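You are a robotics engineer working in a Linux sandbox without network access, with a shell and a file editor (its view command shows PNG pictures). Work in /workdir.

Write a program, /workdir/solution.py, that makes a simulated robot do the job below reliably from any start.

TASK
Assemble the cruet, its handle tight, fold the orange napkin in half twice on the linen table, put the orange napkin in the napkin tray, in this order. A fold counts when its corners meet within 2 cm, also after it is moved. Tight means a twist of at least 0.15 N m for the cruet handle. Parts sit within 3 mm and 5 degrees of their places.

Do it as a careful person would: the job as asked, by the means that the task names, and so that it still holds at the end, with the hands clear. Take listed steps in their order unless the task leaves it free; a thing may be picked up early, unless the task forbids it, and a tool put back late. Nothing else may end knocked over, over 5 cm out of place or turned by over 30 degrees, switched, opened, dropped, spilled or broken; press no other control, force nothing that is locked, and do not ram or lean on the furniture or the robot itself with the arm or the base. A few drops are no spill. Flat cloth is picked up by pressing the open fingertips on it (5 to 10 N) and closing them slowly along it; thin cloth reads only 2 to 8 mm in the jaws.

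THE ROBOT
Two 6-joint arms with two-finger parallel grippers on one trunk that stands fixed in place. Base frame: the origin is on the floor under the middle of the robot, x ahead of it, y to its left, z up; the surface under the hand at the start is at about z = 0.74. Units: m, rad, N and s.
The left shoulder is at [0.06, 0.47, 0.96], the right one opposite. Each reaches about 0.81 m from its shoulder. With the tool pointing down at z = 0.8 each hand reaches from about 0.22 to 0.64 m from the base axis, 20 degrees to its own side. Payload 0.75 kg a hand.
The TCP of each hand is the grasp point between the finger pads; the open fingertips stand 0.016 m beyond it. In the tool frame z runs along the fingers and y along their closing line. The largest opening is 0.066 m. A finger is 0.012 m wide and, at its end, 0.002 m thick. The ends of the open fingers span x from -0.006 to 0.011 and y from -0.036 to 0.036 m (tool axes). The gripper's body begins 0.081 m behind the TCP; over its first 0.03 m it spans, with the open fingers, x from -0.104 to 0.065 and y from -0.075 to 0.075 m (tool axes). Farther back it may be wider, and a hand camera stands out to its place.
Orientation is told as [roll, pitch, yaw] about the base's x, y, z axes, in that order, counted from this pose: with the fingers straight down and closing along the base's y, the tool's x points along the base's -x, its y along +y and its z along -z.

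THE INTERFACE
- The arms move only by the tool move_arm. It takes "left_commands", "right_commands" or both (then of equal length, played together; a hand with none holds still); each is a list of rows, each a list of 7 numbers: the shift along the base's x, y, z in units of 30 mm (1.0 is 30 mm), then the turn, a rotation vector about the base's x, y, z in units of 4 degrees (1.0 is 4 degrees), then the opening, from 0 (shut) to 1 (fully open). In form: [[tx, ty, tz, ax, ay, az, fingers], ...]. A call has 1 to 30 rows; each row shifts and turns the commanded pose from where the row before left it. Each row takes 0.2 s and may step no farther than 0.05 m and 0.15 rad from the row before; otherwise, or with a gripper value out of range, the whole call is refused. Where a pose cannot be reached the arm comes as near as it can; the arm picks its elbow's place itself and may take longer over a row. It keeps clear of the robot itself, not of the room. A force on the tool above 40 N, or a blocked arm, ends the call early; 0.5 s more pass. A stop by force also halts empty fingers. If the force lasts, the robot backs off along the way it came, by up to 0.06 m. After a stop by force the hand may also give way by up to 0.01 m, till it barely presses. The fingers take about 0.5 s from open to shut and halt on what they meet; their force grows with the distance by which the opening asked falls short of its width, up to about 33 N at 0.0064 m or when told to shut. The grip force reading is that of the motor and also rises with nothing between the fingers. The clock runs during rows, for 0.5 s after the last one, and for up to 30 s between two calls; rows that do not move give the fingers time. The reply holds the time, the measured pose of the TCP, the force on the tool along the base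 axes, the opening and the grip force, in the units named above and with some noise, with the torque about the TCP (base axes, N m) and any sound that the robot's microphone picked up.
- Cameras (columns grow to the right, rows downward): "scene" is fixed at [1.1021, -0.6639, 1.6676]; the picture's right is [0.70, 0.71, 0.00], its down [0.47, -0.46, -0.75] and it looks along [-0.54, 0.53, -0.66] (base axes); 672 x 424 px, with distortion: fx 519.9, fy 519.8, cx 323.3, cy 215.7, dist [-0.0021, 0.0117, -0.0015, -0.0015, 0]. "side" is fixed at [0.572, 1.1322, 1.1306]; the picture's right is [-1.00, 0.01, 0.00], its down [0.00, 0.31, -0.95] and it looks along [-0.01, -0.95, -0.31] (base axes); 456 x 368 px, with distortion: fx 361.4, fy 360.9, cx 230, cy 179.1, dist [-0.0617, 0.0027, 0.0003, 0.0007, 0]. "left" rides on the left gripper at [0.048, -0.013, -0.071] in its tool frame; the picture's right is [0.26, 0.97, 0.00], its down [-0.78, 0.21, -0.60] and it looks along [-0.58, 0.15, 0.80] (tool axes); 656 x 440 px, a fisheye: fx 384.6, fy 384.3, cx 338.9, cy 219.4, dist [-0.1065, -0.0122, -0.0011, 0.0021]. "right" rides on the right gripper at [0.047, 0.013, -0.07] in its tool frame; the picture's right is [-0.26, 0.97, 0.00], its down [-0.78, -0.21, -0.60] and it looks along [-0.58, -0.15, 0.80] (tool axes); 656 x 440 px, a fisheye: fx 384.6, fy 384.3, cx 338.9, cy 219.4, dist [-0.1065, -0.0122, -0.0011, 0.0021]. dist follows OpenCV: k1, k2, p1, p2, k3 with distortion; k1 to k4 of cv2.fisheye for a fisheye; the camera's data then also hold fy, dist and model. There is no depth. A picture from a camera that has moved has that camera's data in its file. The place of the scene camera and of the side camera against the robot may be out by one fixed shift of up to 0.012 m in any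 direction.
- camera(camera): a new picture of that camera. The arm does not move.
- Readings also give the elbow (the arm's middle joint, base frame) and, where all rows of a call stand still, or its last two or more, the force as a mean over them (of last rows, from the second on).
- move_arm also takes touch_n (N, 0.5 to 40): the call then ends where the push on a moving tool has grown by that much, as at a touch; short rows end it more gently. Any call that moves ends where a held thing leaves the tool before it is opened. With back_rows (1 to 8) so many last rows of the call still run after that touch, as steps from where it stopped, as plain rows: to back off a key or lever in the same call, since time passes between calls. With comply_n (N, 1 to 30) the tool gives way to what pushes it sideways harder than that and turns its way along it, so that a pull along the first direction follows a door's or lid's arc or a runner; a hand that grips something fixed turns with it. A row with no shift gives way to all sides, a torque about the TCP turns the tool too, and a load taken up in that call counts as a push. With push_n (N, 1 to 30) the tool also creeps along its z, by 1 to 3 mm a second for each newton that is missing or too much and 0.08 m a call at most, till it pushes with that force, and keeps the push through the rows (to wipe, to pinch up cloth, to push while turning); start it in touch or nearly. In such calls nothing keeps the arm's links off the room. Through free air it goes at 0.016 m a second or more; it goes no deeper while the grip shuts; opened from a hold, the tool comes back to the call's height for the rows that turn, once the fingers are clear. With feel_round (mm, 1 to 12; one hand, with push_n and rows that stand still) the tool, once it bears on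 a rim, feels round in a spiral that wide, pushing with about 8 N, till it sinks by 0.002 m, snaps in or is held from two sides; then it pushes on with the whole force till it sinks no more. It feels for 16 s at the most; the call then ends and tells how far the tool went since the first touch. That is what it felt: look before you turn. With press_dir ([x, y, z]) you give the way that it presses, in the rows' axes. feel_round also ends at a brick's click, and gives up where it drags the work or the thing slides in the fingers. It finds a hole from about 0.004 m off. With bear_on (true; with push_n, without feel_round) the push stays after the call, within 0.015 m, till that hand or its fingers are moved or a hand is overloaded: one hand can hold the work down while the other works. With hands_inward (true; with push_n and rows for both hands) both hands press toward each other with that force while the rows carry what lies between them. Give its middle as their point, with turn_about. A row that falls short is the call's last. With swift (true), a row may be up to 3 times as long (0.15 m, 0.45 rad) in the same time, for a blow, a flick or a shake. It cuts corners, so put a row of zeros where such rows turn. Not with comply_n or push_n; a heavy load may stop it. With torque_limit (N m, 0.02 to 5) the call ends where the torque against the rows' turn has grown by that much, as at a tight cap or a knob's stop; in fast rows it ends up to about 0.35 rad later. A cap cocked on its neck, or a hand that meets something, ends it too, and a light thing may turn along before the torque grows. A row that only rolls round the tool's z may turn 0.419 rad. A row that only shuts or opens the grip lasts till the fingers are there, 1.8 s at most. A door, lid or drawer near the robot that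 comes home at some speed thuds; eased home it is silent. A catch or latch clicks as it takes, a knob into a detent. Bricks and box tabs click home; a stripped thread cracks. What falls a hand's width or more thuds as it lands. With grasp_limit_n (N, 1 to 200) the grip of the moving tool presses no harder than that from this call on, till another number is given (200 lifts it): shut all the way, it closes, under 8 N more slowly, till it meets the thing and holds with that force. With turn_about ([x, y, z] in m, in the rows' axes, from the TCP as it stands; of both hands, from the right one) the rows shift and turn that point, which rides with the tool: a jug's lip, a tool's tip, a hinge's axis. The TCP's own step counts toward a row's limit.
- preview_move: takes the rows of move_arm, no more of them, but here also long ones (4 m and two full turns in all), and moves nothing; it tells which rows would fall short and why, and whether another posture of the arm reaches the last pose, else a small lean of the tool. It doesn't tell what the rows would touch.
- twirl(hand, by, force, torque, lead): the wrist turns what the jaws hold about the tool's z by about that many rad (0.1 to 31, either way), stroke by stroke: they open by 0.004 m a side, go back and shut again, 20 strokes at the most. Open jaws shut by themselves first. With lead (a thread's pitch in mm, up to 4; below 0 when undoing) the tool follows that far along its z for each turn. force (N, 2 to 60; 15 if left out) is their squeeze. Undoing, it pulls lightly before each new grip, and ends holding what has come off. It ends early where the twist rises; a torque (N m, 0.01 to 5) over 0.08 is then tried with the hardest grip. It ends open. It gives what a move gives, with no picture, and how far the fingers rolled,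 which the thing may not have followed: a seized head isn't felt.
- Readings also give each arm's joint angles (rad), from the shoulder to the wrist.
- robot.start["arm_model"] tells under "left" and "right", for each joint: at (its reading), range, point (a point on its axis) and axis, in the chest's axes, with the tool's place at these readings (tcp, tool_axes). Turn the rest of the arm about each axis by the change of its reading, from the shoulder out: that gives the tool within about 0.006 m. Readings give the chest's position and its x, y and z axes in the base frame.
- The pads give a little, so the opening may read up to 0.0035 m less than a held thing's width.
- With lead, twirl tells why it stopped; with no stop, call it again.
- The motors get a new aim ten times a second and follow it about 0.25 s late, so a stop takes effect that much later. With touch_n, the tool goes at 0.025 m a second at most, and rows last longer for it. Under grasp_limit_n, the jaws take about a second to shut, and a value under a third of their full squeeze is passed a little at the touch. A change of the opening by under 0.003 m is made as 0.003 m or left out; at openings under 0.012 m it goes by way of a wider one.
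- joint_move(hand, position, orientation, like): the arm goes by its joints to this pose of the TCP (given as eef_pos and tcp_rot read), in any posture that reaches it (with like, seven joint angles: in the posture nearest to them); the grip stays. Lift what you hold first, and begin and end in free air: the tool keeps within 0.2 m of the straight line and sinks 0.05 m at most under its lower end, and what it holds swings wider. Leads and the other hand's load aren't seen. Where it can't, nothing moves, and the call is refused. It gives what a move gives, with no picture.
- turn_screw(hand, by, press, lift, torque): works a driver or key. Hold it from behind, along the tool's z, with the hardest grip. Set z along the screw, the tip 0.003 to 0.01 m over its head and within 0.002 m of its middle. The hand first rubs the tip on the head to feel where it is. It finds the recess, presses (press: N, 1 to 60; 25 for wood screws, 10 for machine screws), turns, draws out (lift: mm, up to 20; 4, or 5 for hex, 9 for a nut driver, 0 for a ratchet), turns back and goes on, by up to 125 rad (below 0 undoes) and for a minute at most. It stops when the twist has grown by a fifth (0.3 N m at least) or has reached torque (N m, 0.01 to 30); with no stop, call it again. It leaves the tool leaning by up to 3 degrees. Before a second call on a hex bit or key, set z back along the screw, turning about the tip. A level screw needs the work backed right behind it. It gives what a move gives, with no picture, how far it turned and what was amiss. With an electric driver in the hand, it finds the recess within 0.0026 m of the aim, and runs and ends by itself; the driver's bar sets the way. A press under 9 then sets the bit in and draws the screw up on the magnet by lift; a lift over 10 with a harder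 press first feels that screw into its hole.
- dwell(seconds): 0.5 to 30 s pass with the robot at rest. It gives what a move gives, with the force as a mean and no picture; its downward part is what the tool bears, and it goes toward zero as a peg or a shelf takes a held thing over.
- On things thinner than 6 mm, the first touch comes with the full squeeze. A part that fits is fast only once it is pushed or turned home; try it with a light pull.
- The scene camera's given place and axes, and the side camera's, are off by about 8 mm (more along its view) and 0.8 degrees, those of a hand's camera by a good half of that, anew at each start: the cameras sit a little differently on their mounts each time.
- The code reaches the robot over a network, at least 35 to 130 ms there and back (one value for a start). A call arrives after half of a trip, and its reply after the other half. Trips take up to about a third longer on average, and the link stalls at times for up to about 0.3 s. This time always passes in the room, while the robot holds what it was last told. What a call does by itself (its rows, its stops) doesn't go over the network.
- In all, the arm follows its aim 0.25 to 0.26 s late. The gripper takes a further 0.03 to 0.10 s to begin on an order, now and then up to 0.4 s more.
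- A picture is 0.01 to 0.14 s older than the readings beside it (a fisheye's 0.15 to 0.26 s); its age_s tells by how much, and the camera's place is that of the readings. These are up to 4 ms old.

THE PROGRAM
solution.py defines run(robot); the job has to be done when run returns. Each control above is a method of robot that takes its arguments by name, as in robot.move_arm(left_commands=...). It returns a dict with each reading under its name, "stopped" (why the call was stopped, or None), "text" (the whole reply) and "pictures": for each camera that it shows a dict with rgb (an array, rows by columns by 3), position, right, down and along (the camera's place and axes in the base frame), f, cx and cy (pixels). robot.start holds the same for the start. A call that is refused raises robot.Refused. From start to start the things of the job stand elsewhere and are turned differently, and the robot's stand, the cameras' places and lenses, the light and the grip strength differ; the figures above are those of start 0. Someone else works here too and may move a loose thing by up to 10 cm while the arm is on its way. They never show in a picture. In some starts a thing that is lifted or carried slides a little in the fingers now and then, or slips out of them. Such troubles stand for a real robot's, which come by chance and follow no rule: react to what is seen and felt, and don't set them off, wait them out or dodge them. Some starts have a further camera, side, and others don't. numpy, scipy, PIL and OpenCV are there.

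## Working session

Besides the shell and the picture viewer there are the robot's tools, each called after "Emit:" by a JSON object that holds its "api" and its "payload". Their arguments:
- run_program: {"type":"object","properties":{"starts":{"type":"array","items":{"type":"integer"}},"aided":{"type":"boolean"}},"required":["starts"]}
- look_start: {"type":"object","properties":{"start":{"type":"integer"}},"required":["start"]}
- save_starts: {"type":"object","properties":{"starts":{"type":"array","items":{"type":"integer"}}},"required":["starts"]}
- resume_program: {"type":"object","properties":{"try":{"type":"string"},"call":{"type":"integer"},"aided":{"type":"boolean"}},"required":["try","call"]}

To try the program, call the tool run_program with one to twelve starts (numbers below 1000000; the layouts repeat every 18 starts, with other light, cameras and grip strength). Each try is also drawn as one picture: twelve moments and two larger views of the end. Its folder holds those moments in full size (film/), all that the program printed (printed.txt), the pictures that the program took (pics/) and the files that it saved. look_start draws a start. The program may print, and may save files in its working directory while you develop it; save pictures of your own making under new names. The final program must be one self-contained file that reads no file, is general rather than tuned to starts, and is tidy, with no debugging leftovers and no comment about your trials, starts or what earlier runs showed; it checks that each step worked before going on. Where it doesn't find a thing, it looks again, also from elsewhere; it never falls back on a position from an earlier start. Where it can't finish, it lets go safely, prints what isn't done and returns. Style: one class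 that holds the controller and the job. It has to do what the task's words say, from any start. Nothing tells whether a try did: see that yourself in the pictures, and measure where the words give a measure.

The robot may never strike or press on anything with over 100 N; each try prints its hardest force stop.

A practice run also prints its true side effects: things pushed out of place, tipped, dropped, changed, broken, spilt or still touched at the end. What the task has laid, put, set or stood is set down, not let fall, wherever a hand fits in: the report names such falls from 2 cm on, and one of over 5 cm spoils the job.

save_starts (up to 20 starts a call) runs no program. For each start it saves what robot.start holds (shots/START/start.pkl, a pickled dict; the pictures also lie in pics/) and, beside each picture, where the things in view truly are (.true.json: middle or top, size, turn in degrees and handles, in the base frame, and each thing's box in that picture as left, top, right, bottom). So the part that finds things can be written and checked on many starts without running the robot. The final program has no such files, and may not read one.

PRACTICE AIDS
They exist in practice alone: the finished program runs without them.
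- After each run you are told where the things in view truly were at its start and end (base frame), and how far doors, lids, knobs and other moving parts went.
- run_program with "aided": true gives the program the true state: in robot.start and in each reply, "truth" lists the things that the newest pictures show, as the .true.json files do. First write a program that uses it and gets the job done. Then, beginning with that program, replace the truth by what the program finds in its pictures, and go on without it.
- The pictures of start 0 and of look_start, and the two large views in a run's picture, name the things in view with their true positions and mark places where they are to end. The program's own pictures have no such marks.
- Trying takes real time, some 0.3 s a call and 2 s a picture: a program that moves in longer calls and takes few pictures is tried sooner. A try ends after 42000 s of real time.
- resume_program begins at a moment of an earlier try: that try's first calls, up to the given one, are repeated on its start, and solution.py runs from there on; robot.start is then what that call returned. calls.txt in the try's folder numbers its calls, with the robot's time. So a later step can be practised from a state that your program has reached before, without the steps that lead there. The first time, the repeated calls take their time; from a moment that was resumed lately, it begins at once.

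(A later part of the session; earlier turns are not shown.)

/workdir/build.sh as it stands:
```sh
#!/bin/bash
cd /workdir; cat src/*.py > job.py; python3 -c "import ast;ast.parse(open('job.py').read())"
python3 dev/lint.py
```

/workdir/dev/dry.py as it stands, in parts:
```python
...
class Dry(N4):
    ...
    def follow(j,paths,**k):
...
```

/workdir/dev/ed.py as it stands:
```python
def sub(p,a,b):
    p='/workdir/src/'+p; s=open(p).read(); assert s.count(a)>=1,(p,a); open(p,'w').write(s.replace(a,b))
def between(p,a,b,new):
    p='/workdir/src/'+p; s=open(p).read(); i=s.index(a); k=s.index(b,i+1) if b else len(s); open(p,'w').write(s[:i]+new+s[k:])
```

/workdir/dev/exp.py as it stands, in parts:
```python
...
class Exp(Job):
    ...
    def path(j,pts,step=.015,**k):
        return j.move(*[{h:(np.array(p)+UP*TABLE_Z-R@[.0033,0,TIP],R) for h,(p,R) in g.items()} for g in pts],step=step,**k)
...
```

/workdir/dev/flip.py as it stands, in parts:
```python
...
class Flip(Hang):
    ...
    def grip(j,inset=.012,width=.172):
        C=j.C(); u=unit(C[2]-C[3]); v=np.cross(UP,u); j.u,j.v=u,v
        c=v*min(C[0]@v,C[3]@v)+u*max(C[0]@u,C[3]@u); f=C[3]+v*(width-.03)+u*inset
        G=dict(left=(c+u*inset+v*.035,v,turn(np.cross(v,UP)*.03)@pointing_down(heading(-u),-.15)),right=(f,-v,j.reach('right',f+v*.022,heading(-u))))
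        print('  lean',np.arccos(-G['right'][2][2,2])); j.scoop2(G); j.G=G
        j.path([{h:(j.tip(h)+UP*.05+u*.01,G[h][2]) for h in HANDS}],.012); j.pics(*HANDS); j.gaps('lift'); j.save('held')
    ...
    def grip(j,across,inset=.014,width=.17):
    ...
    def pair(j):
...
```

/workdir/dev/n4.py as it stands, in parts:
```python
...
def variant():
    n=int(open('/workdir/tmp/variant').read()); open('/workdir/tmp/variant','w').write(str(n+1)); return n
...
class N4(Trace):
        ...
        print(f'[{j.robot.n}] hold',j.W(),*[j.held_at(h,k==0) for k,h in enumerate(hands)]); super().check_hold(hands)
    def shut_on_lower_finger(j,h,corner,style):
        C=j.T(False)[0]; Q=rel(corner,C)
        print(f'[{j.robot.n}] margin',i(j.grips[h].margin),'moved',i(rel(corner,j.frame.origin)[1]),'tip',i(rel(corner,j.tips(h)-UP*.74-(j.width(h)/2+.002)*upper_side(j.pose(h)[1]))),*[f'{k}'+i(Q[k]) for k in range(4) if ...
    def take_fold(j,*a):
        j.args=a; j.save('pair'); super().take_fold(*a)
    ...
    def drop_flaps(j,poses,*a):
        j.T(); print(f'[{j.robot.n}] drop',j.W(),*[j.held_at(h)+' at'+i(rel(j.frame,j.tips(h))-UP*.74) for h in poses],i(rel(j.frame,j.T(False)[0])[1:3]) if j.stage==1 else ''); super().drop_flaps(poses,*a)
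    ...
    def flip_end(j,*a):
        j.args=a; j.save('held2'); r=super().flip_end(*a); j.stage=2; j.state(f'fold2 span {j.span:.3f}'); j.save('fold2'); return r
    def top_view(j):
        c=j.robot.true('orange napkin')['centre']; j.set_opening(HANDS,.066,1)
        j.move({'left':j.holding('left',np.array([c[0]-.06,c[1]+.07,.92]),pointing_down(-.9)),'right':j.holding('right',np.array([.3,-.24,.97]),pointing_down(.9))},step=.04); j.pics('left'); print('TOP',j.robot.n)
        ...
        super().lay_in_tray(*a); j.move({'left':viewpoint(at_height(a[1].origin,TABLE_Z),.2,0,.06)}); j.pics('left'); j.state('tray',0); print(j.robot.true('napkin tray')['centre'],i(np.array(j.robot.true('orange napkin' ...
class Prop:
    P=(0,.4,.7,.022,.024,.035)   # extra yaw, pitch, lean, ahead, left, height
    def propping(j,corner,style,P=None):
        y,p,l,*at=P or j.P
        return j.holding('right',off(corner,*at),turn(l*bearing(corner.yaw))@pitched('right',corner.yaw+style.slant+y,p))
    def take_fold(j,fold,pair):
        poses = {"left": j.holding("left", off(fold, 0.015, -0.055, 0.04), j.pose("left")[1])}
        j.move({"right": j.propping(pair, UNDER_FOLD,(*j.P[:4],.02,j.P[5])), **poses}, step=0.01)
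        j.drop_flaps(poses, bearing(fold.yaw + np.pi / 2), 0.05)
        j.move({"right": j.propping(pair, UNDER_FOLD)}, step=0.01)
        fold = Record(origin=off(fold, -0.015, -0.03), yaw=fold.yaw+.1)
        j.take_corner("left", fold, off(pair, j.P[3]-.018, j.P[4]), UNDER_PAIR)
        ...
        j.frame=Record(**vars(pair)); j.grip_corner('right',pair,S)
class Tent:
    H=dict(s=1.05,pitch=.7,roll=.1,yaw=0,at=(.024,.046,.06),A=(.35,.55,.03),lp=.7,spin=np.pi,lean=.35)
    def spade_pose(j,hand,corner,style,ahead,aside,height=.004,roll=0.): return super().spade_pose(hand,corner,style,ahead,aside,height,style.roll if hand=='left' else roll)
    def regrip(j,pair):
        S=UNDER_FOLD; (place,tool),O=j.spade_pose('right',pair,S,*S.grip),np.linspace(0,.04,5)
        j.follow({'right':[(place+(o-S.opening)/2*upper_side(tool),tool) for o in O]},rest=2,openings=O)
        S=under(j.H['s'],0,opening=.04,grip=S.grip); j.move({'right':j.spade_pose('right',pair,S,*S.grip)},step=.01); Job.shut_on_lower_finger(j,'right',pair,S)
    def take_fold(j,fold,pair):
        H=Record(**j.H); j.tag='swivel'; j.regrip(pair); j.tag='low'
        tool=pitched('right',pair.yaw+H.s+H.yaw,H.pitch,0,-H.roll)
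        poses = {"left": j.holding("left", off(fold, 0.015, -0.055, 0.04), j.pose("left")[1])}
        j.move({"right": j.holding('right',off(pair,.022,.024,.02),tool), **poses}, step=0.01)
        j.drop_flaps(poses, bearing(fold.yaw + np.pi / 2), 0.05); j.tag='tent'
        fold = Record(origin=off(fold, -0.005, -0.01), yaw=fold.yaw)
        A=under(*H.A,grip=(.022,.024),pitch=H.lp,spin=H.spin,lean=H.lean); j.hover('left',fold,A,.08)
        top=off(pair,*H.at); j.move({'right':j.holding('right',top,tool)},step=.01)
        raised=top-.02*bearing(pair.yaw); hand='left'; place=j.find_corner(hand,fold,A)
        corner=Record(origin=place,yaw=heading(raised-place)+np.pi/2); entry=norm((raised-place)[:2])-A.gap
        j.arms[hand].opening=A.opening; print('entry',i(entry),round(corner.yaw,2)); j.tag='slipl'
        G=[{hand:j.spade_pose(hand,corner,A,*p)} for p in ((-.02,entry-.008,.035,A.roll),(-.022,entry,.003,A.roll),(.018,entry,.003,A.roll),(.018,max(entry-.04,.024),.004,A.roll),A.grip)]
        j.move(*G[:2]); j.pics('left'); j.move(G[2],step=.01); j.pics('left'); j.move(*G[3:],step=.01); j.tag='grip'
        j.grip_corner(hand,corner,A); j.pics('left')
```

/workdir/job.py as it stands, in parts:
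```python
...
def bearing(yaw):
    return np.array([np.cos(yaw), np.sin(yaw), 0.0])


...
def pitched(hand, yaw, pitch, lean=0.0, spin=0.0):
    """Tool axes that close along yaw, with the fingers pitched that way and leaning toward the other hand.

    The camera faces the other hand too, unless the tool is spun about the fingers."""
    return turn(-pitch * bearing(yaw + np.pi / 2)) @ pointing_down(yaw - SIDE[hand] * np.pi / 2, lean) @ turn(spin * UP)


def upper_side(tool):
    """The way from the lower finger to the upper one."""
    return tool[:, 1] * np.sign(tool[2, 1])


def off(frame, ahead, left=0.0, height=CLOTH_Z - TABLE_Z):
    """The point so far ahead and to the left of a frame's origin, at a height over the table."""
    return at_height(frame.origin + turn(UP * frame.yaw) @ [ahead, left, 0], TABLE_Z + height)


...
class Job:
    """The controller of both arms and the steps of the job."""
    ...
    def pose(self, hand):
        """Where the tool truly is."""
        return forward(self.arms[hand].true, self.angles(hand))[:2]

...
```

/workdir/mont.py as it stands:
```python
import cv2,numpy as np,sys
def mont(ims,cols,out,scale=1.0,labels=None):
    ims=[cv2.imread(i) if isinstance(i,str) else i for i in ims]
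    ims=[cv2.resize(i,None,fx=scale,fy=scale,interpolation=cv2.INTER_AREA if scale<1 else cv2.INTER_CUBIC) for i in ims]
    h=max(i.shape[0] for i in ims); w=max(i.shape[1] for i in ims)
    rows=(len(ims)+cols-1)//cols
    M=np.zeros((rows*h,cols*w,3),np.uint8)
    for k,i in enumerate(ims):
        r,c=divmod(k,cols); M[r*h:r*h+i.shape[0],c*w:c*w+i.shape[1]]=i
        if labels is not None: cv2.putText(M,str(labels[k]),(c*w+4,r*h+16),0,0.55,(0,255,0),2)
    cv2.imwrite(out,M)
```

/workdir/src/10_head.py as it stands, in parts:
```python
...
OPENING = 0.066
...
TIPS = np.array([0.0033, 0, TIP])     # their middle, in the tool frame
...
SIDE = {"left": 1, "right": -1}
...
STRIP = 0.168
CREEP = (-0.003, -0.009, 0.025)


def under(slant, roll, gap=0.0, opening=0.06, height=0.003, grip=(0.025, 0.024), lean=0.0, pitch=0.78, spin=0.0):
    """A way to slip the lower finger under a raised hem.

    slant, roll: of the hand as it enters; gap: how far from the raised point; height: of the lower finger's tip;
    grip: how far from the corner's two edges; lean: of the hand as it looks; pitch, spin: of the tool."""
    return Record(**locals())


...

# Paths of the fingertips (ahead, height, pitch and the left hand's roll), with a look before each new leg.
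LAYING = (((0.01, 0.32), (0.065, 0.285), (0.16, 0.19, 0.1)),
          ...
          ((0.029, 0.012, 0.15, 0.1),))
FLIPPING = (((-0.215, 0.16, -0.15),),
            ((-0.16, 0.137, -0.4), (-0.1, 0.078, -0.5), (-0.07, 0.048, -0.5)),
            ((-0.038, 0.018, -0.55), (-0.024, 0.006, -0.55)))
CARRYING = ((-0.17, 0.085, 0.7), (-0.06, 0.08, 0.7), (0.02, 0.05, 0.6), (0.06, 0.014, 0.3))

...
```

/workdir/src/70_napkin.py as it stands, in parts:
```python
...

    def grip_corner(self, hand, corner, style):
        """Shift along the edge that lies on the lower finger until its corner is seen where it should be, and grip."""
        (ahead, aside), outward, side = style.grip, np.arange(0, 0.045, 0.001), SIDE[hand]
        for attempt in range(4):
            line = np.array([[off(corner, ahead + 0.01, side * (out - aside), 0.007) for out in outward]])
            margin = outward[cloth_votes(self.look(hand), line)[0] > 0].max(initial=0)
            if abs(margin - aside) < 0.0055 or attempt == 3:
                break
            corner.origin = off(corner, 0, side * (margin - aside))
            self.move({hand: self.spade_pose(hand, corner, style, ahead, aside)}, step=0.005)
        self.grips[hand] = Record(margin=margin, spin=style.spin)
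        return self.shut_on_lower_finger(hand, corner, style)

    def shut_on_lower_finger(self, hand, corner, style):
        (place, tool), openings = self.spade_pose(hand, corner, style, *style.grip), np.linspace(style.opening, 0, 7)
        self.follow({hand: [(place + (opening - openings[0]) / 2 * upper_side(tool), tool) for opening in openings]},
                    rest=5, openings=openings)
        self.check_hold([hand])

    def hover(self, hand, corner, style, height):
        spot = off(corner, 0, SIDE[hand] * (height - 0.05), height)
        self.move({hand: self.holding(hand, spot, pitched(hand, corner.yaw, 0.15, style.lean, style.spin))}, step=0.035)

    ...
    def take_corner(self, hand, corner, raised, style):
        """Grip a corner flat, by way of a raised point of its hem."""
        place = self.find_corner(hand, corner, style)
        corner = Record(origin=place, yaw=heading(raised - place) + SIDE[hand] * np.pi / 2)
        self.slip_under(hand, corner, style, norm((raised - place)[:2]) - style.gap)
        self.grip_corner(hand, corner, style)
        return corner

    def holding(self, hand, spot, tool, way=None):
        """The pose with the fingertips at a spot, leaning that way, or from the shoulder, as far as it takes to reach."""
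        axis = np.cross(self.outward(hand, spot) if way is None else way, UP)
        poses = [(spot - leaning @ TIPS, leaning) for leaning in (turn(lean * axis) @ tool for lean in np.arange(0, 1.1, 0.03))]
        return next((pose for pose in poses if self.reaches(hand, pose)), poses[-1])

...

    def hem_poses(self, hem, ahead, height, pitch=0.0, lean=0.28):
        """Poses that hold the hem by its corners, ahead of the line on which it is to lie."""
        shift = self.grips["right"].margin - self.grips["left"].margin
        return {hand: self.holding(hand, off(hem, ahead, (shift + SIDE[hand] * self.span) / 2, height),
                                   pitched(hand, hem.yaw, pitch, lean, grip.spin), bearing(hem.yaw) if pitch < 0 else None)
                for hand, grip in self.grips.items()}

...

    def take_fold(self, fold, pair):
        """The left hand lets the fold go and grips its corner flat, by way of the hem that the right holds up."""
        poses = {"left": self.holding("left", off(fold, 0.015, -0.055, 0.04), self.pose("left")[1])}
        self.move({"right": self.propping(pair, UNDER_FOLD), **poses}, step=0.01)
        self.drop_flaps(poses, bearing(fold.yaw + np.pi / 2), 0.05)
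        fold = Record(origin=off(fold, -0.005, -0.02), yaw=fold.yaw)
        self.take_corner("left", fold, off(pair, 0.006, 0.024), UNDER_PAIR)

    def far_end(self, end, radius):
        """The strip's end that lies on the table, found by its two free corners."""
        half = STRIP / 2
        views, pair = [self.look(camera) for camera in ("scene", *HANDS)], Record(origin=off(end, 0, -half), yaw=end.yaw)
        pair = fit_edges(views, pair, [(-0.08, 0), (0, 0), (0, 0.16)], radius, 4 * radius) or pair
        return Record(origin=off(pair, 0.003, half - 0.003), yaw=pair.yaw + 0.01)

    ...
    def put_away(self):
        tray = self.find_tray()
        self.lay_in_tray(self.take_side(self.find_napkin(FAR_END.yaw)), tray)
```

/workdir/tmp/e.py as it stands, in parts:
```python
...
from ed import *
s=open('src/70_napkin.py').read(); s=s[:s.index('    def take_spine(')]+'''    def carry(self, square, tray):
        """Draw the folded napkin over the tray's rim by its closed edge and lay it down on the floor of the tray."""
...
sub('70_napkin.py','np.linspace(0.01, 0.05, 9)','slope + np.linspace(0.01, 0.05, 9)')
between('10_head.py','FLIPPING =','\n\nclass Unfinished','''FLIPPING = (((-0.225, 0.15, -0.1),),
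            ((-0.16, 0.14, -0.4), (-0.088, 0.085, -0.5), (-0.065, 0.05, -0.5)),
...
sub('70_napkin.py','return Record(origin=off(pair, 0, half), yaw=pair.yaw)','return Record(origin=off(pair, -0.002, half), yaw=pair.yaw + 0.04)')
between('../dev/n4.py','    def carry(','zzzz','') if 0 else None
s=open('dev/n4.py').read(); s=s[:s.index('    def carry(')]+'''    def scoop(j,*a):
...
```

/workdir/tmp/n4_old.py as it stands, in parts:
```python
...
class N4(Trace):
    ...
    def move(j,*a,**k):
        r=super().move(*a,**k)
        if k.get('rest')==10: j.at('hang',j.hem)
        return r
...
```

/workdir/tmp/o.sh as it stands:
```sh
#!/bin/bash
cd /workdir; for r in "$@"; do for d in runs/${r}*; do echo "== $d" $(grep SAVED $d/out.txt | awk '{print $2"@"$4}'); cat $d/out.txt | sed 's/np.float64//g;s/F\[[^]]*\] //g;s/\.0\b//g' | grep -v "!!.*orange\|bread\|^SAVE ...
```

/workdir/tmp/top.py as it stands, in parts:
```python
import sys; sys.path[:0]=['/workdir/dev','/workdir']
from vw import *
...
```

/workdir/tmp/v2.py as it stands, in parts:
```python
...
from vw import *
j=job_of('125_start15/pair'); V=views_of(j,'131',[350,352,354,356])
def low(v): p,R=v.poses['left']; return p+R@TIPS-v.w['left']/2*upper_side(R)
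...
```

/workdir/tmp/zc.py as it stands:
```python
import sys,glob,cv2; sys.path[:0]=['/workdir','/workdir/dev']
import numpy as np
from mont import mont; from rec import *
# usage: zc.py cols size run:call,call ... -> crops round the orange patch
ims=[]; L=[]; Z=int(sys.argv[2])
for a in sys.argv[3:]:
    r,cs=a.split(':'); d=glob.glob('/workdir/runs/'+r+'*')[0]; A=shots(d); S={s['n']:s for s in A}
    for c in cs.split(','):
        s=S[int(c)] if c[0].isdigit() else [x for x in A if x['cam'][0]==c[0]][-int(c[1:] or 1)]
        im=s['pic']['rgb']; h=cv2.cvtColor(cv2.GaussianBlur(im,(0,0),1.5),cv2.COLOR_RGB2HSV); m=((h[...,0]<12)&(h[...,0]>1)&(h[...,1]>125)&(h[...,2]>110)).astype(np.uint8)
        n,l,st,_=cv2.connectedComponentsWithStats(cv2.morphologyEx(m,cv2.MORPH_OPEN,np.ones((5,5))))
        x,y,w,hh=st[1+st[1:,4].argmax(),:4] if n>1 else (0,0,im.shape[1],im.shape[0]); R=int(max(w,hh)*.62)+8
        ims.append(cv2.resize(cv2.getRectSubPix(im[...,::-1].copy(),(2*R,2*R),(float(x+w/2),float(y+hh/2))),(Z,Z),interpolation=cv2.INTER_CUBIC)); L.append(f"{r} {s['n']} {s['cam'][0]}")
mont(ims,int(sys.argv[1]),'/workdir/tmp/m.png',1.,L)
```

View /workdir/tmp/m.png

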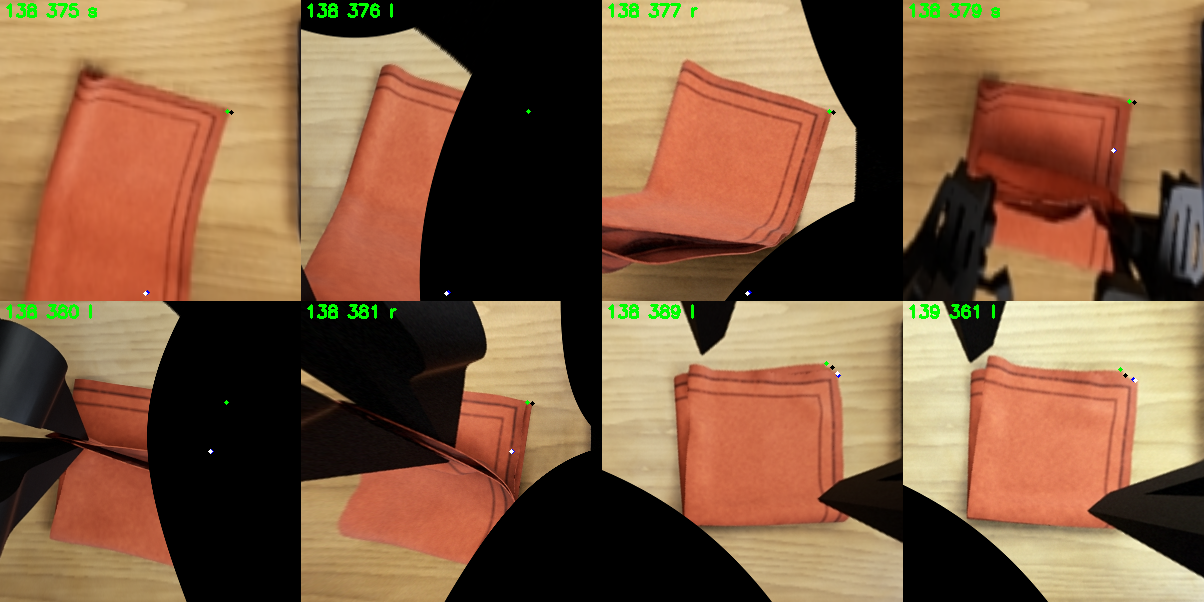

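```bash
cd /workdir && cp src/70_napkin.py tmp/70_v137.py && python3 - <<'E'
import sys; sys.path[:0]=['dev']
from ed import *
between('10_head.py','def under(','# Paths of the','''def under(slant, rolls, gap=0.03, opening=0.06, height=0.003, grip=(0.025, 0.024), swivel=0.0, lean=0.0,
          pitch=0.78, spin=0.0):
    """A way to slip the lower finger under a raised hem.

    slant: of the hand to the hem; rolls: of the hand as it enters and as it grips; gap: from the raised point;
    height: of the lower finger's tip; grip: how far from the corner's two edges; swivel: further slant for the grip;
    lean: of the hand as it looks for the corner; pitch, spin: of the tool."""
    return Record(**locals())


UNDER_PLEAT = under(0.25, (0.5, 0.0), opening=0.055)
UNDER_CORNER = under(0.3, (0.6, 0.0), gap=0.078, opening=OPENING, height=0.005)
UNDER_FOLD = under(0.5, (0.4, 0.0), grip=(0.022, 0.024), swivel=0.65)
UNDER_PAIR = under(0.35, (0.55, 0.55), grip=(0.022, 0.024), lean=0.35, pitch=0.7, spin=np.pi)
UNDER_SIDE = under(0.0, (0.35, 0.0), opening=0.055, grip=(0.028, 0.085), spin=np.pi)

''')
between('70_napkin.py','    def spade_pose(','    def grip_corner(','''    def spade_pose(self, hand, corner, style, ahead, aside, height=0.004, progress=1.0, swivel=0.0):
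        """The pose with one finger slanting above the other, the lower one's tip ahead and inboard of a corner."""
        side, roll = SIDE[hand], np.interp(progress, (0, 1), style.rolls)
        yaw = corner.yaw - side * (style.slant + 0.8 * roll + swivel)
        tool = pitched(hand, yaw, style.pitch, 0.0, style.spin - side * roll)
        tips = off(corner, ahead, -side * aside, height) + (style.opening / 2 + 0.002) * upper_side(tool)
        return tips - tool @ TIPS, tool

    def slip_under(self, hand, corner, style, entry):
        """Slip the lower finger under a raised edge, so far from its corner, and slide it to where it is to grip."""
        self.arms[hand].opening = style.opening
        goals = [{hand: self.spade_pose(hand, corner, style, *point)} for point in (
            (-0.02, entry - 0.008, 0.035, 0), (-0.022, entry, style.height, 0), (0.018, entry, style.height, 0),
            (0.018, max(entry - 0.04, style.grip[1]), 0.004, 0.67), style.grip)]
        self.move(*goals[:2])
        self.move(*goals[2:], step=0.01)

''')
between('70_napkin.py','    def shut_on_lower_finger(','        self.follow({hand: [(place + (opening','''    def shut_on_lower_finger(self, hand, corner, style):
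        place, tool = self.spade_pose(hand, corner, style, *style.grip, swivel=style.swivel)
        if style.swivel:
            self.move({hand: (place, tool)}, step=0.01)
        openings = np.linspace(style.opening, 0, 7)
''')
between('70_napkin.py','    def propping(','    def far_end(','''    def take_fold(self, fold, pair):
        """The left hand lets the fold go and grips its corner flat, by way of the hem that the right now raises."""
        tool = pitched("right", pair.yaw + UNDER_FOLD.slant + UNDER_FOLD.swivel, 0.7, 0.0, -0.1)
        poses = {"left": self.holding("left", off(fold, 0.015, -0.055, 0.04), self.pose("left")[1])}
        self.move({"right": self.holding("right", off(pair, *UNDER_FOLD.grip, 0.02), tool), **poses}, step=0.01)
        self.drop_flaps(poses, bearing(fold.yaw + np.pi / 2), 0.05)
        fold = Record(origin=off(fold, -0.015, -0.01), yaw=fold.yaw)
        self.hover("left", fold, UNDER_PAIR, 0.08)
        self.move({"right": self.holding("right", off(pair, 0.024, 0.046, 0.06), tool)}, step=0.01)
        self.take_corner("left", fold, off(pair, 0.004, 0.046), UNDER_PAIR)

''')
sub('70_napkin.py','''        return Record(origin=off(pair, 0.003, half - 0.003), yaw=pair.yaw + 0.01)''','''        return Record(origin=off(pair, 0.003, 0.033 + self.span / 2 - self.off_centre()), yaw=pair.yaw + 0.01)''')
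sub('70_napkin.py','''    def hem_poses(''','''    def off_centre(self):
        """How far left of the held hem's middle the middle between the hands is."""
        return (self.grips["right"].margin - self.grips["left"].margin) / 2

    def hem_poses(''')
sub('70_napkin.py','''        shift = self.grips["right"].margin - self.grips["left"].margin
''','')
sub('70_napkin.py','(shift + SIDE[hand] * self.span) / 2','self.off_centre() + SIDE[hand] * self.span / 2')
sub('10_head.py','CREEP = (-0.003, -0.009, 0.025)','CREEP = (-0.0055, -0.007, 0.009)')
sub('10_head.py','(0.06, 0.014, 0.3))','(0.05, 0.014, 0.3))')
between('10_head.py','FLIPPING =','CARRYING =','''FLIPPING = (((-0.205, 0.17, -0.15),),
            ((-0.168, 0.158, -0.35), (-0.1, 0.092, -0.5), (-0.07, 0.06, -0.5)),
            ((-0.038, 0.022, -0.55), (-0.024, 0.006, -0.55)))
''')
s=open('dev/n4.py').read(); a=s.index('class Prop:'); b=s.index('class Tent:'); open('tmp/n4_old.py','w').write(s); open('dev/n4.py','w').write(s[:a])
E
./build.sh; echo 0 > tmp/variant && cat > solution.py <<'E'
import sys; sys.path[:0]=['/workdir/dev']
from n4 import *
def run(robot):
    v=variant(); j=N4(robot,['125_start15/pair','124_start11/pair'][v]); pair=j.args[1]
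    S=UNDER_FOLD; (place,tool),O=j.spade_pose('right',pair,S,*S.grip),np.linspace(0,.06,5)
    j.follow({'right':[(place+(o-S.opening)/2*upper_side(tool),tool) for o in O]},rest=2,openings=O); Job.shut_on_lower_finger(j,'right',pair,S)
    try: j.take_fold(*j.args); j.flip_end(); j.top_view(); j.put_away()
    except Unfinished as e: print(e)
E
```

```text
(no output)
```

Emit:
{"api": "resume_program", "payload": {"try": "125_start15", "call": 343, "aided": true}}

```text
start 15: the program ran to its end; ended at 705 s after 74 calls; force stops 0; side effects: none; picture: runs/140_start15/film.png
truly, at the start (base frame, m): salt pot middle [0.355, -0.272, 0.775], turned -90.0 degrees; pepper pot middle [0.355, -0.342, 0.775], turned -90.0 degrees; oregano pot middle [0.433, -0.45, 0.775], turned -90.0 degrees; mustard pot middle [0.352, -0.418, 0.775], turned -90.0 degrees; cruet column middle [0.5, -0.45, 0.771], turned -90.0 degrees; cruet handle middle [0.55, -0.42, 0.764], turned -90.0 degrees; orange napkin middle [0.427, -0.006, 0.741], its own corners [[0.242, 0.166, 0.741], [0.259, -0.19, 0.741], [0.61, -0.173, 0.741], [0.594, 0.173, 0.741]], 98% lying open; linen table top [0.545, -0.02, 0.74], turned -90.0 degrees; napkin tray top [0.445, 0.32, 0.745], turned -90.0 degrees; cruet tray middle [0.445, -0.36, 0.746], turned -90.0 degrees; cruet stand middle [0.489, -0.324, 0.783], turned -90.0 degrees; napkin tray middle [0.445, 0.32, 0.755], turned -90.0 degrees
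truly, at the end (base frame, m): salt pot middle [0.518, -0.355, 0.787], turned -154.0 degrees; pepper pot middle [0.522, -0.289, 0.787], turned -114.0 degrees; oregano pot middle [0.456, -0.286, 0.787], turned -109.0 degrees; mustard pot middle [0.453, -0.352, 0.787], turned -68.0 degrees; cruet column middle [0.487, -0.321, 0.783], turned -98.0 degrees; cruet handle middle [0.487, -0.321, 0.831], turned -62.0 degrees; orange napkin middle [0.45, 0.318, 0.749], its own corners [[0.534, 0.235, 0.748], [0.53, 0.231, 0.746], [0.528, 0.225, 0.746], [0.532, 0.235, 0.749]], 26% lying open; linen table top [0.545, -0.02, 0.74], turned -90.0 degrees; napkin tray top [0.445, 0.32, 0.745], turned -90.0 degrees; napkin tray middle [0.445, 0.32, 0.755], turned -90.0 degrees; cruet tray middle [0.445, -0.359, 0.746], turned -90.0 degrees; cruet stand middle [0.487, -0.321, 0.783], turned -94.0 degrees
```

Emit:
{"api": "resume_program", "payload": {"try": "124_start11", "call": 319, "aided": true}}

```text
start 11: the program ran to its end; ended at 689 s after 77 calls; force stops 0; side effects: none; picture: runs/141_start11/film.png
truly, at the start (base frame, m): salt pot middle [0.405, -0.272, 0.775], turned -90.0 degrees; pepper pot middle [0.405, -0.342, 0.775], turned -90.0 degrees; oregano pot middle [0.483, -0.45, 0.775], turned -90.0 degrees; mustard pot middle [0.402, -0.418, 0.775], turned -90.0 degrees; cruet column middle [0.55, -0.45, 0.771], turned -90.0 degrees; cruet handle middle [0.6, -0.42, 0.764], turned -90.0 degrees; orange napkin middle [0.471, -0.011, 0.741], its own corners [[0.311, 0.183, 0.741], [0.28, -0.171, 0.741], [0.63, -0.201, 0.741], [0.661, 0.145, 0.741]], 98% lying open; linen table top [0.595, -0.02, 0.74], turned -90.0 degrees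; napkin tray top [0.495, 0.32, 0.745], turned -90.0 degrees; cruet tray middle [0.495, -0.36, 0.746], turned -90.0 degrees; cruet stand middle [0.539, -0.324, 0.783], turned -90.0 degrees; napkin tray middle [0.495, 0.32, 0.755], turned -90.0 degrees
truly, at the end (base frame, m): salt pot middle [0.57, -0.364, 0.787], turned -152.0 degrees; pepper pot middle [0.573, -0.298, 0.787], turned -112.0 degrees; oregano pot middle [0.507, -0.295, 0.787], turned -107.0 degrees; mustard pot middle [0.504, -0.362, 0.787], turned -64.0 degrees; cruet column middle [0.538, -0.329, 0.783], turned -97.0 degrees; cruet handle middle [0.539, -0.33, 0.831], turned -62.0 degrees; orange napkin middle [0.486, 0.329, 0.748], its own corners [[0.567, 0.247, 0.748], [0.572, 0.244, 0.746], [0.568, 0.238, 0.746], [0.563, 0.243, 0.749]], 25% lying open; linen table top [0.595, -0.02, 0.74], turned -90.0 degrees; napkin tray top [0.495, 0.32, 0.745], turned -90.0 degrees; napkin tray middle [0.495, 0.32, 0.755], turned -90.0 degrees; cruet tray middle [0.496, -0.361, 0.746], turned -90.0 degrees; cruet stand middle [0.539, -0.33, 0.783], turned -92.0 degrees
```

```bash
cd /workdir && SKIP="hold\|found" tmp/o.sh 140 141; python3 tmp/zc.py 4 300 $(for r in 140 141; do echo $r:$(grep TOP runs/$r*/out.txt | cut -d' ' -f2),l1; done)
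```

```text
== runs/140_start15 pair@347 held2@360 fold2@379 held4@409
[349] drop w[25,18] l  at[11,122,40] [[346,15,2],[346,10,1]]
[355] fit 1.09 moved [-6,-2] 75 true
[358] margin 27 moved 0 tip [22,-25,7]
[370] fit 0.96 moved [14,-24] -42 true 1[-3,4] 2[-3,-2]
[374] fit 1.35 moved [-2,-8] 36 true 1[-3,3] 2[-4,-1]
[376] drop w[20,20] r 0[-6,2,-34] 3[-8,2,-33] at[-23,37,11] l  at[-24,150,8] [[4,3,2],[3,-2,1]]
[379] ## fold2 span 0.122 3-2[4,13] 0-2[4,10] 1-2[0,4] z [4,1,1,5] gap 14 top 23
TOP 382
[385] tray 0.8 [442,317,770] 87 ('[445,320,755]', -90)
[397] ## held3 3-2[5,14] 0-2[4,10] 1-2[1,5] z [4,1,1,5] gap 15 top 22
[402] margin 27 moved -26 tip [28,-85,6]
[405] drop w[22,85] r  at[-126,123,22] 
[409] ## held4 3-2[2,14] 0-2[2,11] 1-2[0,5] z [3,1,1,4] gap 14 top 34
[412] drop w[22,500] l  at[-151,506,12] 
[417] ## tray 3-2[4,10] 0-2[6,10] 1-2[2,6] z [8,6,6,9] gap 12 top 32
[0.445, 0.32, 0.755] [[86,-92,-24],[93,83,-5],[-76,96,-25],[-86,-80,-13]]
== runs/141_start11 pair@323 held2@338 fold2@357 held4@388
  ** [322] OOR: row 7 (row 7: the arm would meet the robot's body; short by 0. right OOR: row 7 (row 7: the arm would meet the robot's body; short by 
[325] drop w[24,20] l  at[8,124,39] [[353,38,1],[348,30,1]]
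[331] fit 1.13 moved [-6,-2] 75 true
[336] margin 22 moved -9 tip [21,-24,4]
[348] fit 0.70 moved [18,-29] -42 true 1[-2,8] 2[-7,4]
[352] fit 0.98 moved [0,-6] 72 true 1[-3,6] 2[-8,0]
[354] drop w[20,20] r 0[0,-1,-32] 3[-6,-1,-32] at[-22,35,10] l  at[-21,156,8] [[5,5,1],[0,0,1]]
[357] ## fold2 span 0.128 3-2[2,5] 0-2[2,6] 1-2[5,5] z [3,1,1,4] gap 7 top 20
TOP 360
[363] tray 0.84 [491,320,770] 91 ('[495,320,755]', -90)
[376] ## held3 3-2[2,4] 0-2[2,6] 1-2[5,4] z [3,1,1,4] gap 7 top 30
[381] margin 22 moved -34 tip [28,-87,7]
[384] drop w[27,24] r  at[-113,127,20] 
[388] ## held4 3-2[-2,6] 0-2[0,8] 1-2[4,4] z [3,1,1,4] gap 8 top 37
[391] drop w[24,503] l  at[-94,521,17] 
[396] ## tray 3-2[-5,5] 0-2[-1,9] 1-2[4,6] z [8,6,6,9] gap 10 top 25
[0.495, 0.32, 0.755] [[77,-82,-24],[84,95,-24],[-81,101,-25],[-100,-73,-21]]
```

View /workdir/tmp/m.png

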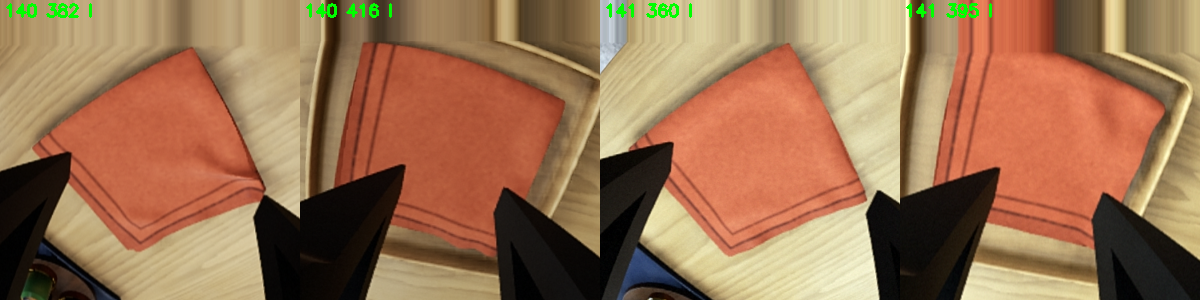

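```bash
cd /workdir && sed -i 's/0.003, 0.033 + self.span/0.003, 0.028 + self.span/' src/70_napkin.py; cat src/40_see.py src/45_survey.py src/50_cruet.py
```

```text
    # ---- Seeing the cruet ----

    def solids(self, *but):
        """The tubes that make up everything known on the cruet tray, in the base frame."""
        things = [(PARTS[name].shape, place, UPRIGHT) for name, place in self.places.items() if name not in but]
        if self.stand and "stand" not in but:
            things.append((STAND, *self.stand))
        return [(*(place + axes @ [x, y, 0])[:2], inner, outer + 0.001, z0 + place[2], z1 + place[2])
                for shape, place, axes in things for x, y, inner, outer, z0, z1 in shape.solids]

    def fit_stand(self, view, pose, spread):
        """Fit the stand, with the parts that sit on it, to a picture."""
        shape = Record(**vars(STAND))
        for name in sorted(self.seated):
            x, y, z = PARTS[name].seat
            shape.solids = np.r_[shape.solids, PARTS[name].shape.solids + (x, y, 0, 0, z, z)]
            shape.circles = np.r_[shape.circles, PARTS[name].shape.circles[:1] + (x, y, 0, z)]
        return fit_shape(view, shape, pose, spread, 0.004, self.solids("stand", *self.seated))

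    def search_stand(self, view, near, spread):
        """Search a picture for the stand's four rings, or the caps of the pots in them, and fit the stand to it."""
        grid = level_grid(at_height(near, TRAY_Z), 0.24, 0.001)
        scores = []
        for name in POTS:
            part = PARTS[name]
            radius, z = part.shape.circles[0, 2:] + (0, part.seat[2]) if name in self.seated else (part.radius + 0.002, RING_Z)
            scores.append(cv2.dilate(circle_score(view, grid + z * UP, radius, 0.0015), np.ones((5, 5))))
        guesses = []
        for yaw in np.radians(np.arange(0, 360, 5)):
            spots = [np.round(turn(UP * yaw) @ PARTS[name].seat / 0.001).astype(int)[:2] for name in POTS]
            total = sum(np.roll(score, -spot, (0, 1)) for score, spot in zip(scores, spots))
            total = cv2.blur(total, (3, 3))
            best = np.unravel_index(total.argmax(), total.shape)
            guesses.append((total[best], yaw, grid[best]))
        guesses = [g for i, g in enumerate(guesses) if g[0] >= max(guesses[i - 1][0], guesses[(i + 1) % 72][0])]
        fits = [self.fit_stand(view, (place, turn(UP * yaw)), spread)
                for _, yaw, place in sorted(guesses, key=lambda g: -g[0])[:4]]
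        return max(fits, key=lambda fit: fit.support)

    def colour_share(self, view, name, fit, others):
        """How much of a fitted part shows the colours that it should."""
        part = PARTS[name]
        _, _, radius, z = part.shape.circles[0]
        patches = [(part.colour, 0.65 * radius, z + 0.003 * (name == "handle"))]
        if name in POTS:
            patches = [("chrome", 0.7 * radius, z + 0.002), (part.colour, 0.93 * part.radius, 0.048)]
        shares = []
        for colour, r, z in patches:
            a = np.linspace(0, 2 * np.pi, 40, endpoint=False)
            local = np.c_[r * np.cos(a), r * np.sin(a), z + 0 * a]
            if name in POTS:
                local = local[unhidden(local, (view.place - fit.place) @ fit.axes, part.shape.solids)]
            points = fit.place + local @ fit.axes.T
            pixels = project(view, points)
            seen = (sample(view.free, pixels) > 0.99) & unhidden(points, view.place, others)
            shares.append(coloured(sample(view.rgb, pixels), colour)[seen].mean() if seen.sum() > 3 else 0.0)
        return min(shares)

    def search_part(self, view, name, near, half):
        """The best match for an upright part whose foot lies within half of near."""
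        part, others = PARTS[name], self.solids(name)
        grid = level_grid(near, half + 0.025, 0.001)
        score = sum(weight * circle_score(view, grid + UP * z, radius, 0.0008)
                    for weight, (_, _, radius, z) in zip((1, 0.5), part.shape.circles[[0, 2]]))
        score[np.abs(grid - near)[..., :2].max(2) > half] = 0
        for x, y, inner, outer, _, z1 in others:
            if inner == 0 and outer > 0.005 and z1 > near[2] + 0.008:
                score[norm(grid[..., :2] - (x, y)) < outer + part.radius - 0.008] = 0
        fits, tracked = [], half < 0.03
        for peak in peaks(score, 4 if tracked else 14):
            fit = fit_shape(view, part.shape, (grid[peak], UPRIGHT), STANDING, 0.0025, others)
            colour = np.clip(self.colour_share(view, name, fit, others) / 0.6, 0.75 * tracked, 1.0)
            fit.merit = fit.support * colour * min(1.0, fit.count / 100)
            fits.append(fit)
        return max(fits, key=lambda fit: fit.merit, default=NO_MATCH)

    def seat(self, name):
        return self.stand[0] + self.stand[1] @ PARTS[name].seat

    def note_stand(self, fit):
        self.stand = fit.place, turn(UP * heading(fit.axes[:, 0]))
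        self.places.update({name: self.seat(name) for name in self.seated})

    def sight_stand(self, view):
        """Bring the stand's pose up to date; returns whether the view shows the stand."""
        fit = self.fit_stand(view, self.stand, STANDING)
        if fit.support < 0.55:
            fit = self.search_stand(view, self.stand[0], STANDING)
        if fit.support < 0.55 or fit.count < 120:
            return False
        self.note_stand(fit)
        return True

    def best_match(self, view, name):
        """The best match for an upright part: where it was, else round the stand or, once handled, on it."""
        centre, best = self.stand[0], NO_MATCH
        searches = [(self.places[name], 0.02)] if name in self.places else []
        searches.append((centre - 0.001 * UP, 0.3))
        if name in self.handled:
            searches += [(self.seat(name), 0.01)] + [(centre + UP * z, STAND_RADIUS) for z in (0.012, RING_Z)]
        for near, half in searches:
            if best.merit < SURE:
                best = max(best, self.search_part(view, name, near, half), key=lambda fit: fit.merit)
        return best

    def sight_part(self, view, name):
        """Bring an upright part's place up to date; returns whether the view shows the part."""
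        fit = self.best_match(view, name)
        if fit.merit > LIKELY:
            self.places[name] = fit.place
        return fit.merit > LIKELY

    def sight_held(self, view, name):
        """Bring the held part's pose up to date, as it may have slid; returns whether the view shows it."""
        tcp, tool = self.pose("right")
        riding = Record(**{**vars(view), "place": (view.place - tcp) @ tool, "axes": tool.T @ view.axes})
        shape, (place, axes) = PARTS[name].shape, self.held
        fit = fit_shape(riding, shape, self.held, GRIPPED, 0.003)
        slid = [(0, z, 0) for z in np.arange(-0.004, 0.025, 0.002)]
        swung = [(x, z, pitch) for x in (-0.005, 0, 0.005) for z in (-0.005, 0, 0.005, 0.01) for pitch in (-0.2, 0, 0.2)]
        for enough, changes in ((0.8, slid), (0.6, swung)):
            for x, z, pitch in changes if fit.support < enough else ():
                guess = turn([0, pitch, 0]) @ (place + [x, 0, z]), turn([0, pitch, 0]) @ axes
                fit = max(fit, fit_shape(riding, shape, guess, GRIPPED, 0.002), key=lambda fit: fit.support)
        if fit.support > 0.45:
            self.held = fit.place, fit.axes
        self.places[name] = self.held_pose()[0]
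        return fit.support > 0.45

    def find_stand(self, spread):
        """Look for the cruet stand from where the right hand is, then from above the right half of the table."""
        for spot in (None, (0.42, -0.35), (0.3, -0.25), (0.3, -0.5), (0.55, -0.45), (0.52, -0.2)):
            if spot:
                self.move({"right": (at_height(spot, TABLE_Z + 0.27), FINGERS_DOWN)}, step=0.04)
            view = self.look("right")
            fit = self.search_stand(view, view.place + 0.13 * bearing(heading(view.axes[:, 2])), spread)
            if fit.support > 0.6:
                return fit
        raise Unfinished("the cruet stand is not to be seen")

    def sight_marks(self, camera, stand, corners):
        """Take a picture and note the napkin's corners and the stand's rings in it."""
        view, marks = self.look(camera), {}
        for index, corner in enumerate(corners):
            corner = cloth_corner(view, corner, inward_ways(corners, index), 0.07)
            if corner is not None:
                marks[index] = corner
        if norm(view.place - stand) < 0.33:
            fit = self.search_stand(view, stand, ROUGH)
            if fit.support > 0.6 and fit.count > 250:
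                for name in POTS:
                    ray = fit.place + fit.axes @ at_height(PARTS[name].seat, RING_Z) - view.place
                    marks[name] = view.place + ray * (TRAY_Z + RING_Z - view.place[2]) / ray[2]
        self.note_marks(view, marks)

    def survey(self):
        """Look at the stand and the napkin from several sides, to learn where the hands and cameras truly are."""
        for hand in HANDS:
            self.reset_aim(hand)
        uncalibrated = set(HANDS)
        for _ in range(3):
            self.sightings, self.marks = [], {}
            stand, corners = self.find_stand(ROUGH).place, (cloth_outline([self.look("scene")], 0.0) or self.find_napkin()).corners
            near, left, right = (corners[0] + corners[1]) / 2, (corners[0] + corners[3]) / 2, corners[1:3].mean(0)
            self.sight_marks("scene", stand, corners)
            for stations in (((near, 0.23, 0.0, 0.02), (stand, 0.14, 0.0, 0.05)),
                             ((corners[0], 0.12, -0.8, 0.05), (stand, 0.14, -1.2, 0.05)),
                             ((left, 0.23, -1.57, 0.04), (stand, 0.14, 1.2, 0.05)),
                             ((corners[3], 0.12, -0.8, 0.08), (right, 0.23, 1.57, 0.04)),
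                             ((left, 0.2, 0.0, 0.17), (corners[1], 0.16, 0.8, 0.05)),
                             ((corners[0], 0.25, -0.8, 0.02), (stand, 0.22, 0.2, 0.15))):
                self.move({hand: viewpoint(*station) for hand, station in zip(HANDS, stations)}, step=0.04)
                uncalibrated = {hand for hand in sorted(uncalibrated) if self.calibrate_camera(hand) < 0.85}
                for hand in HANDS:
                    self.sight_marks(hand, stand, corners)
            if self.calibrate_arms() > 0.9 and all(name in self.marks for name in POTS):
                return
        raise Unfinished("the cameras' views do not agree")

    # ---- Assembling the cruet ----

    def carry(self, pose, height):
        """Take the right hand up to a height, across and down to a pose."""
        tcp, tool = self.pose("right")
        return self.move({"right": (at_height(tcp, max(height, tcp[2])), tool)},
                         {"right": (at_height(pose[0], max(height, pose[0][2])), pose[1])}, {"right": pose})

    def rise(self, hand, height, step=0.015):
        tcp, tool = self.pose(hand)
        return self.move({hand: (tcp + UP * height, tool)}, step=step)

    def holds(self, name):
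        return abs(self.width("right") + 0.0015 - 2 * PARTS[name].radius) < 0.0035

    def held_pose(self):
        tcp, tool = self.pose("right")
        return tcp + tool @ self.held[0], tool @ self.held[1]

    def clear_yaw(self, name, foot):
        """The yaw at which open fingers round a part keep farthest from all else."""
        tall = [solid for solid in self.solids(name) if solid[5] > foot[2] + PARTS[name].grip_z - 0.004]

        def room(yaw):
            spots = foot + np.outer([-0.05, -0.036, 0.036, 0.05], bearing(yaw + np.pi / 2))
            gaps = [norm(spots[:, :2] - (x, y)).min() - outer for x, y, _, outer, _, _ in tall]
            return min(gaps + [0.022]) - 0.002 * abs(yaw - 0.3)

        return max(np.radians(np.arange(-75, 110, 5)), key=room)

    def take_stock(self, wanted):
        """Look over the cruet tray from one side after another for the wanted parts; returns those not seen."""
        fits = {name: NO_MATCH for name in PARTS if name not in self.seated}
        former = {name: self.places.pop(name) for name in fits if name in self.places}
        for yaw, back in ((0.0, 0.12), (0.0, 0.21), (-1.4, 0.1), (1.4, 0.13), (0.0, 0.0), (0.8, -0.03), (-0.9, -0.03)):
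            self.carry(viewpoint(self.stand[0], 0.27, yaw, back), CLEAR_Z + 0.06)
            view = self.look("right")
            self.sight_stand(view)
            for name in [name for name in fits if name not in self.places]:
                fits[name] = max(fits[name], self.best_match(view, name), key=lambda fit: fit.merit)
                if fits[name].merit >= SURE:
                    self.places[name] = fits[name].place
            if all(name in self.places for name in wanted):
                break
        self.places = {**former, **self.places, **{name: fit.place for name, fit in fits.items() if fit.merit > LIKELY}}
        return [name for name in wanted if fits[name].merit <= LIKELY]

    def hover_over(self, name):
        """Bring the open fingers over a part, following it if it was moved; returns whether they are over it."""
        part = PARTS[name]
        self.arms["right"].opening = min(OPENING, 2 * part.radius + 0.022)
        for _ in range(4):
            foot = self.places[name]
            height = max(CLEAR_Z, foot[2] + part.height + 0.013) + TIP
            self.carry((at_height(foot, height), pointing_down(self.clear_yaw(name, foot))), height + 0.01)
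            if not self.sight_part(self.look("right"), name):
                self.take_stock([name])
            elif norm(self.places[name] - foot) < 0.006:
                return True
        return False

    def pick(self, name):
        """Grip a standing part; returns whether it is in the fingers."""
        if not self.hover_over(name):
            return False
        foot, axes = self.places[name], pointing_down(heading(-self.pose("right")[1][:, 0]))
        if self.move({"right": (foot + UP * (PARTS[name].grip_z + TIP), axes)}, step=0.006, touch_n=12):
            return False
        if not self.sight_part(self.look("right"), name) or norm(self.places[name] - foot) > 0.005:
            return False
        tcp, tool = self.pose("right")
        self.held = (self.places[name] - tcp) @ tool * [1, 0, 1], turn([0, np.arctan2(*tool[2, [0, 2]]), 0])
        self.set_opening(["right"], 0, rows=4)
        self.handled.add(name)
        return self.holds(name)

    def holding_at(self, name, foot):
        """The tool pose that holds the part upright with its foot at a place."""
        axes = pointing_down(self.clear_yaw(name, at_height(foot, min(foot[2], self.seat(name)[2]))))
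        axes = turn(np.cross(axes @ self.held[1][:, 2], UP)) @ axes
        return foot - axes @ self.held[0], axes

    def wiggle(self, hand, radius):
        """Lead the fingertips round in a small spiral by the wrist, whose joints stick least."""
        arm = self.arms[hand]
        aim = inverse(arm.read, arm.aim, self.angles(hand)) - arm.senses * FRICTION * [0, 0, 0, 1, 1, 0]
        spiral = [(radius * t / 0.27 + 0.003) * np.array([0, 0, 0, np.cos(14 * t), np.sin(14 * t), 0])
                  for t in np.linspace(0.2, 1, 16)]
        self.send({hand: [forward(arm.read, aim + offset)[:2] for offset in spiral + [0, 0]]})

    def sink_to(self, z):
        """Lower the held part's foot to a height, wiggling it if it catches; returns whether it got there."""
        self.lower("right", self.held_pose()[0][2] - z)
        if self.held_pose()[0][2] > z + 0.002:
            self.wiggle("right", 0.0025)
        return self.held_pose()[0][2] < z + 0.002

    def insert(self, name):
        """Carry the held part to the stand and lower it into its seat; returns whether it is down."""
        mouth = RING_Z if name in POTS else ROD_Z
        bottom = THREAD_Z if name == "handle" else PARTS[name].seat[2]
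        height = CLEAR_Z + 0.008
        for _ in range(10):
            seat = self.seat(name)
            pose = self.holding_at(name, at_height(seat, height))
            self.carry(pose, pose[0][2])
            view = self.look("right")
            if not self.holds(name) or not self.sight_held(view, name):
                return False
            if not self.sight_stand(view):
                self.rise("right", 0.08)
                self.places.pop(name)
                self.note_stand(self.find_stand(STANDING))
            level = self.stand[0][2] + mouth
            if norm(self.seat(name) - seat) > 0.006:
                height = CLEAR_Z + 0.008
            elif height > level + 0.014:
                height = level + 0.011
            else:
                self.settle("right", self.holding_at(name, at_height(self.seat(name), level + 0.004)), self.held[0])
                if self.holds(name) and self.sink_to(level - 0.007):
                    level = self.stand[0][2] + bottom
                    self.lower("right", self.held_pose()[0][2] - level + 0.002, step=0.004, touch_n=14)
                    if self.held_pose()[0][2] < level + 0.003:
                        return True
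        return False

    def put_back(self, name, foot):
        """Stand the held part where it was taken from."""
        self.carry(self.holding_at(name, foot + 0.015 * UP), CLEAR_Z + self.held[0][2])
        self.lower("right", 0.02, touch_n=6)

    def release(self, name):
        if self.holds(name):
            self.places[name] = self.held_pose()[0]
        self.relax("right")
        self.set_opening(["right"], 2 * PARTS[name].radius + 0.014, rows=4)
        self.rise("right", max(CLEAR_Z + TIP - self.pose("right")[0][2], 0.045))

    def sits(self, name):
        """Look whether a part stands upright in its seat."""
        view = self.look("right")
        if not (self.sight_stand(view) and self.sight_part(view, name)) and self.take_stock([name]):
            raise Unfinished(f"the {name} is not to be seen standing")
        return norm((self.places[name] - self.seat(name)) * [1, 1, 0.4]) < 0.0028

    def fit_part(self, name):
        for _ in range(6):
            picked = self.pick(name)
            origin = self.places[name]
            if picked and not self.insert(name) and self.holds(name):
                self.put_back(name, origin)
            self.release(name)
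            if self.sits(name):
                self.seated.add(name)
                return
        raise Unfinished(f"the {name} is not in its place on the stand")

    def twist(self):
        return self.reading["right_wrist_torque"][2]

    def tighten(self):
        """Screw the handle down stroke by stroke, bearing on it so that the stand doesn't turn along."""
        handle, idle = PARTS["handle"], []
        for _ in range(10):
            self.roll("right", -STROKE / 2 - self.angles("right")[5], 0.145)
            idle.append(abs(self.twist()))
            self.sight_stand(self.look("right"))
            pose = self.seat("handle") + UP * (handle.grip_z + TIP + 0.003), pointing_down(heading(-self.pose("right")[1][:, 0]))
            self.carry(pose, pose[0][2])
            self.settle("right", pose, np.zeros(3))
            self.set_opening(["right"], 0, rows=4)
            self.lower("right", 0.003)
            tight = False
            if self.holds("handle") and self.roll("right", STROKE, 0.1, torque_limit=0.15):
                self.rise("right", -0.003)
                twists = []
                while len(twists) < 7 and not tight:
                    self.roll("right", 0.035, 0.02)
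                    twists.append(self.twist() - np.mean(idle))
                    tight = len(twists) > 2 and np.mean(twists[-3:]) > TIGHT
                    if twists[-1] < TIGHT:
                        self.lower("right", 0.0015)
            self.relax("right")
            self.set_opening(["right"], 2 * handle.radius + 0.012, rows=4)
            if tight:
                self.rise("right", 0.05)
                return
        raise Unfinished("the handle does not get tight")

    def assemble_cruet(self):
        self.note_stand(self.find_stand(STANDING))
        missing = self.take_stock(PARTS)
        if missing:
            raise Unfinished("not to be seen: " + ", ".join(missing))
        for name in ("column", "pepper", "salt", "oregano", "mustard", "handle"):
            self.fit_part(name)
        self.tighten()
```

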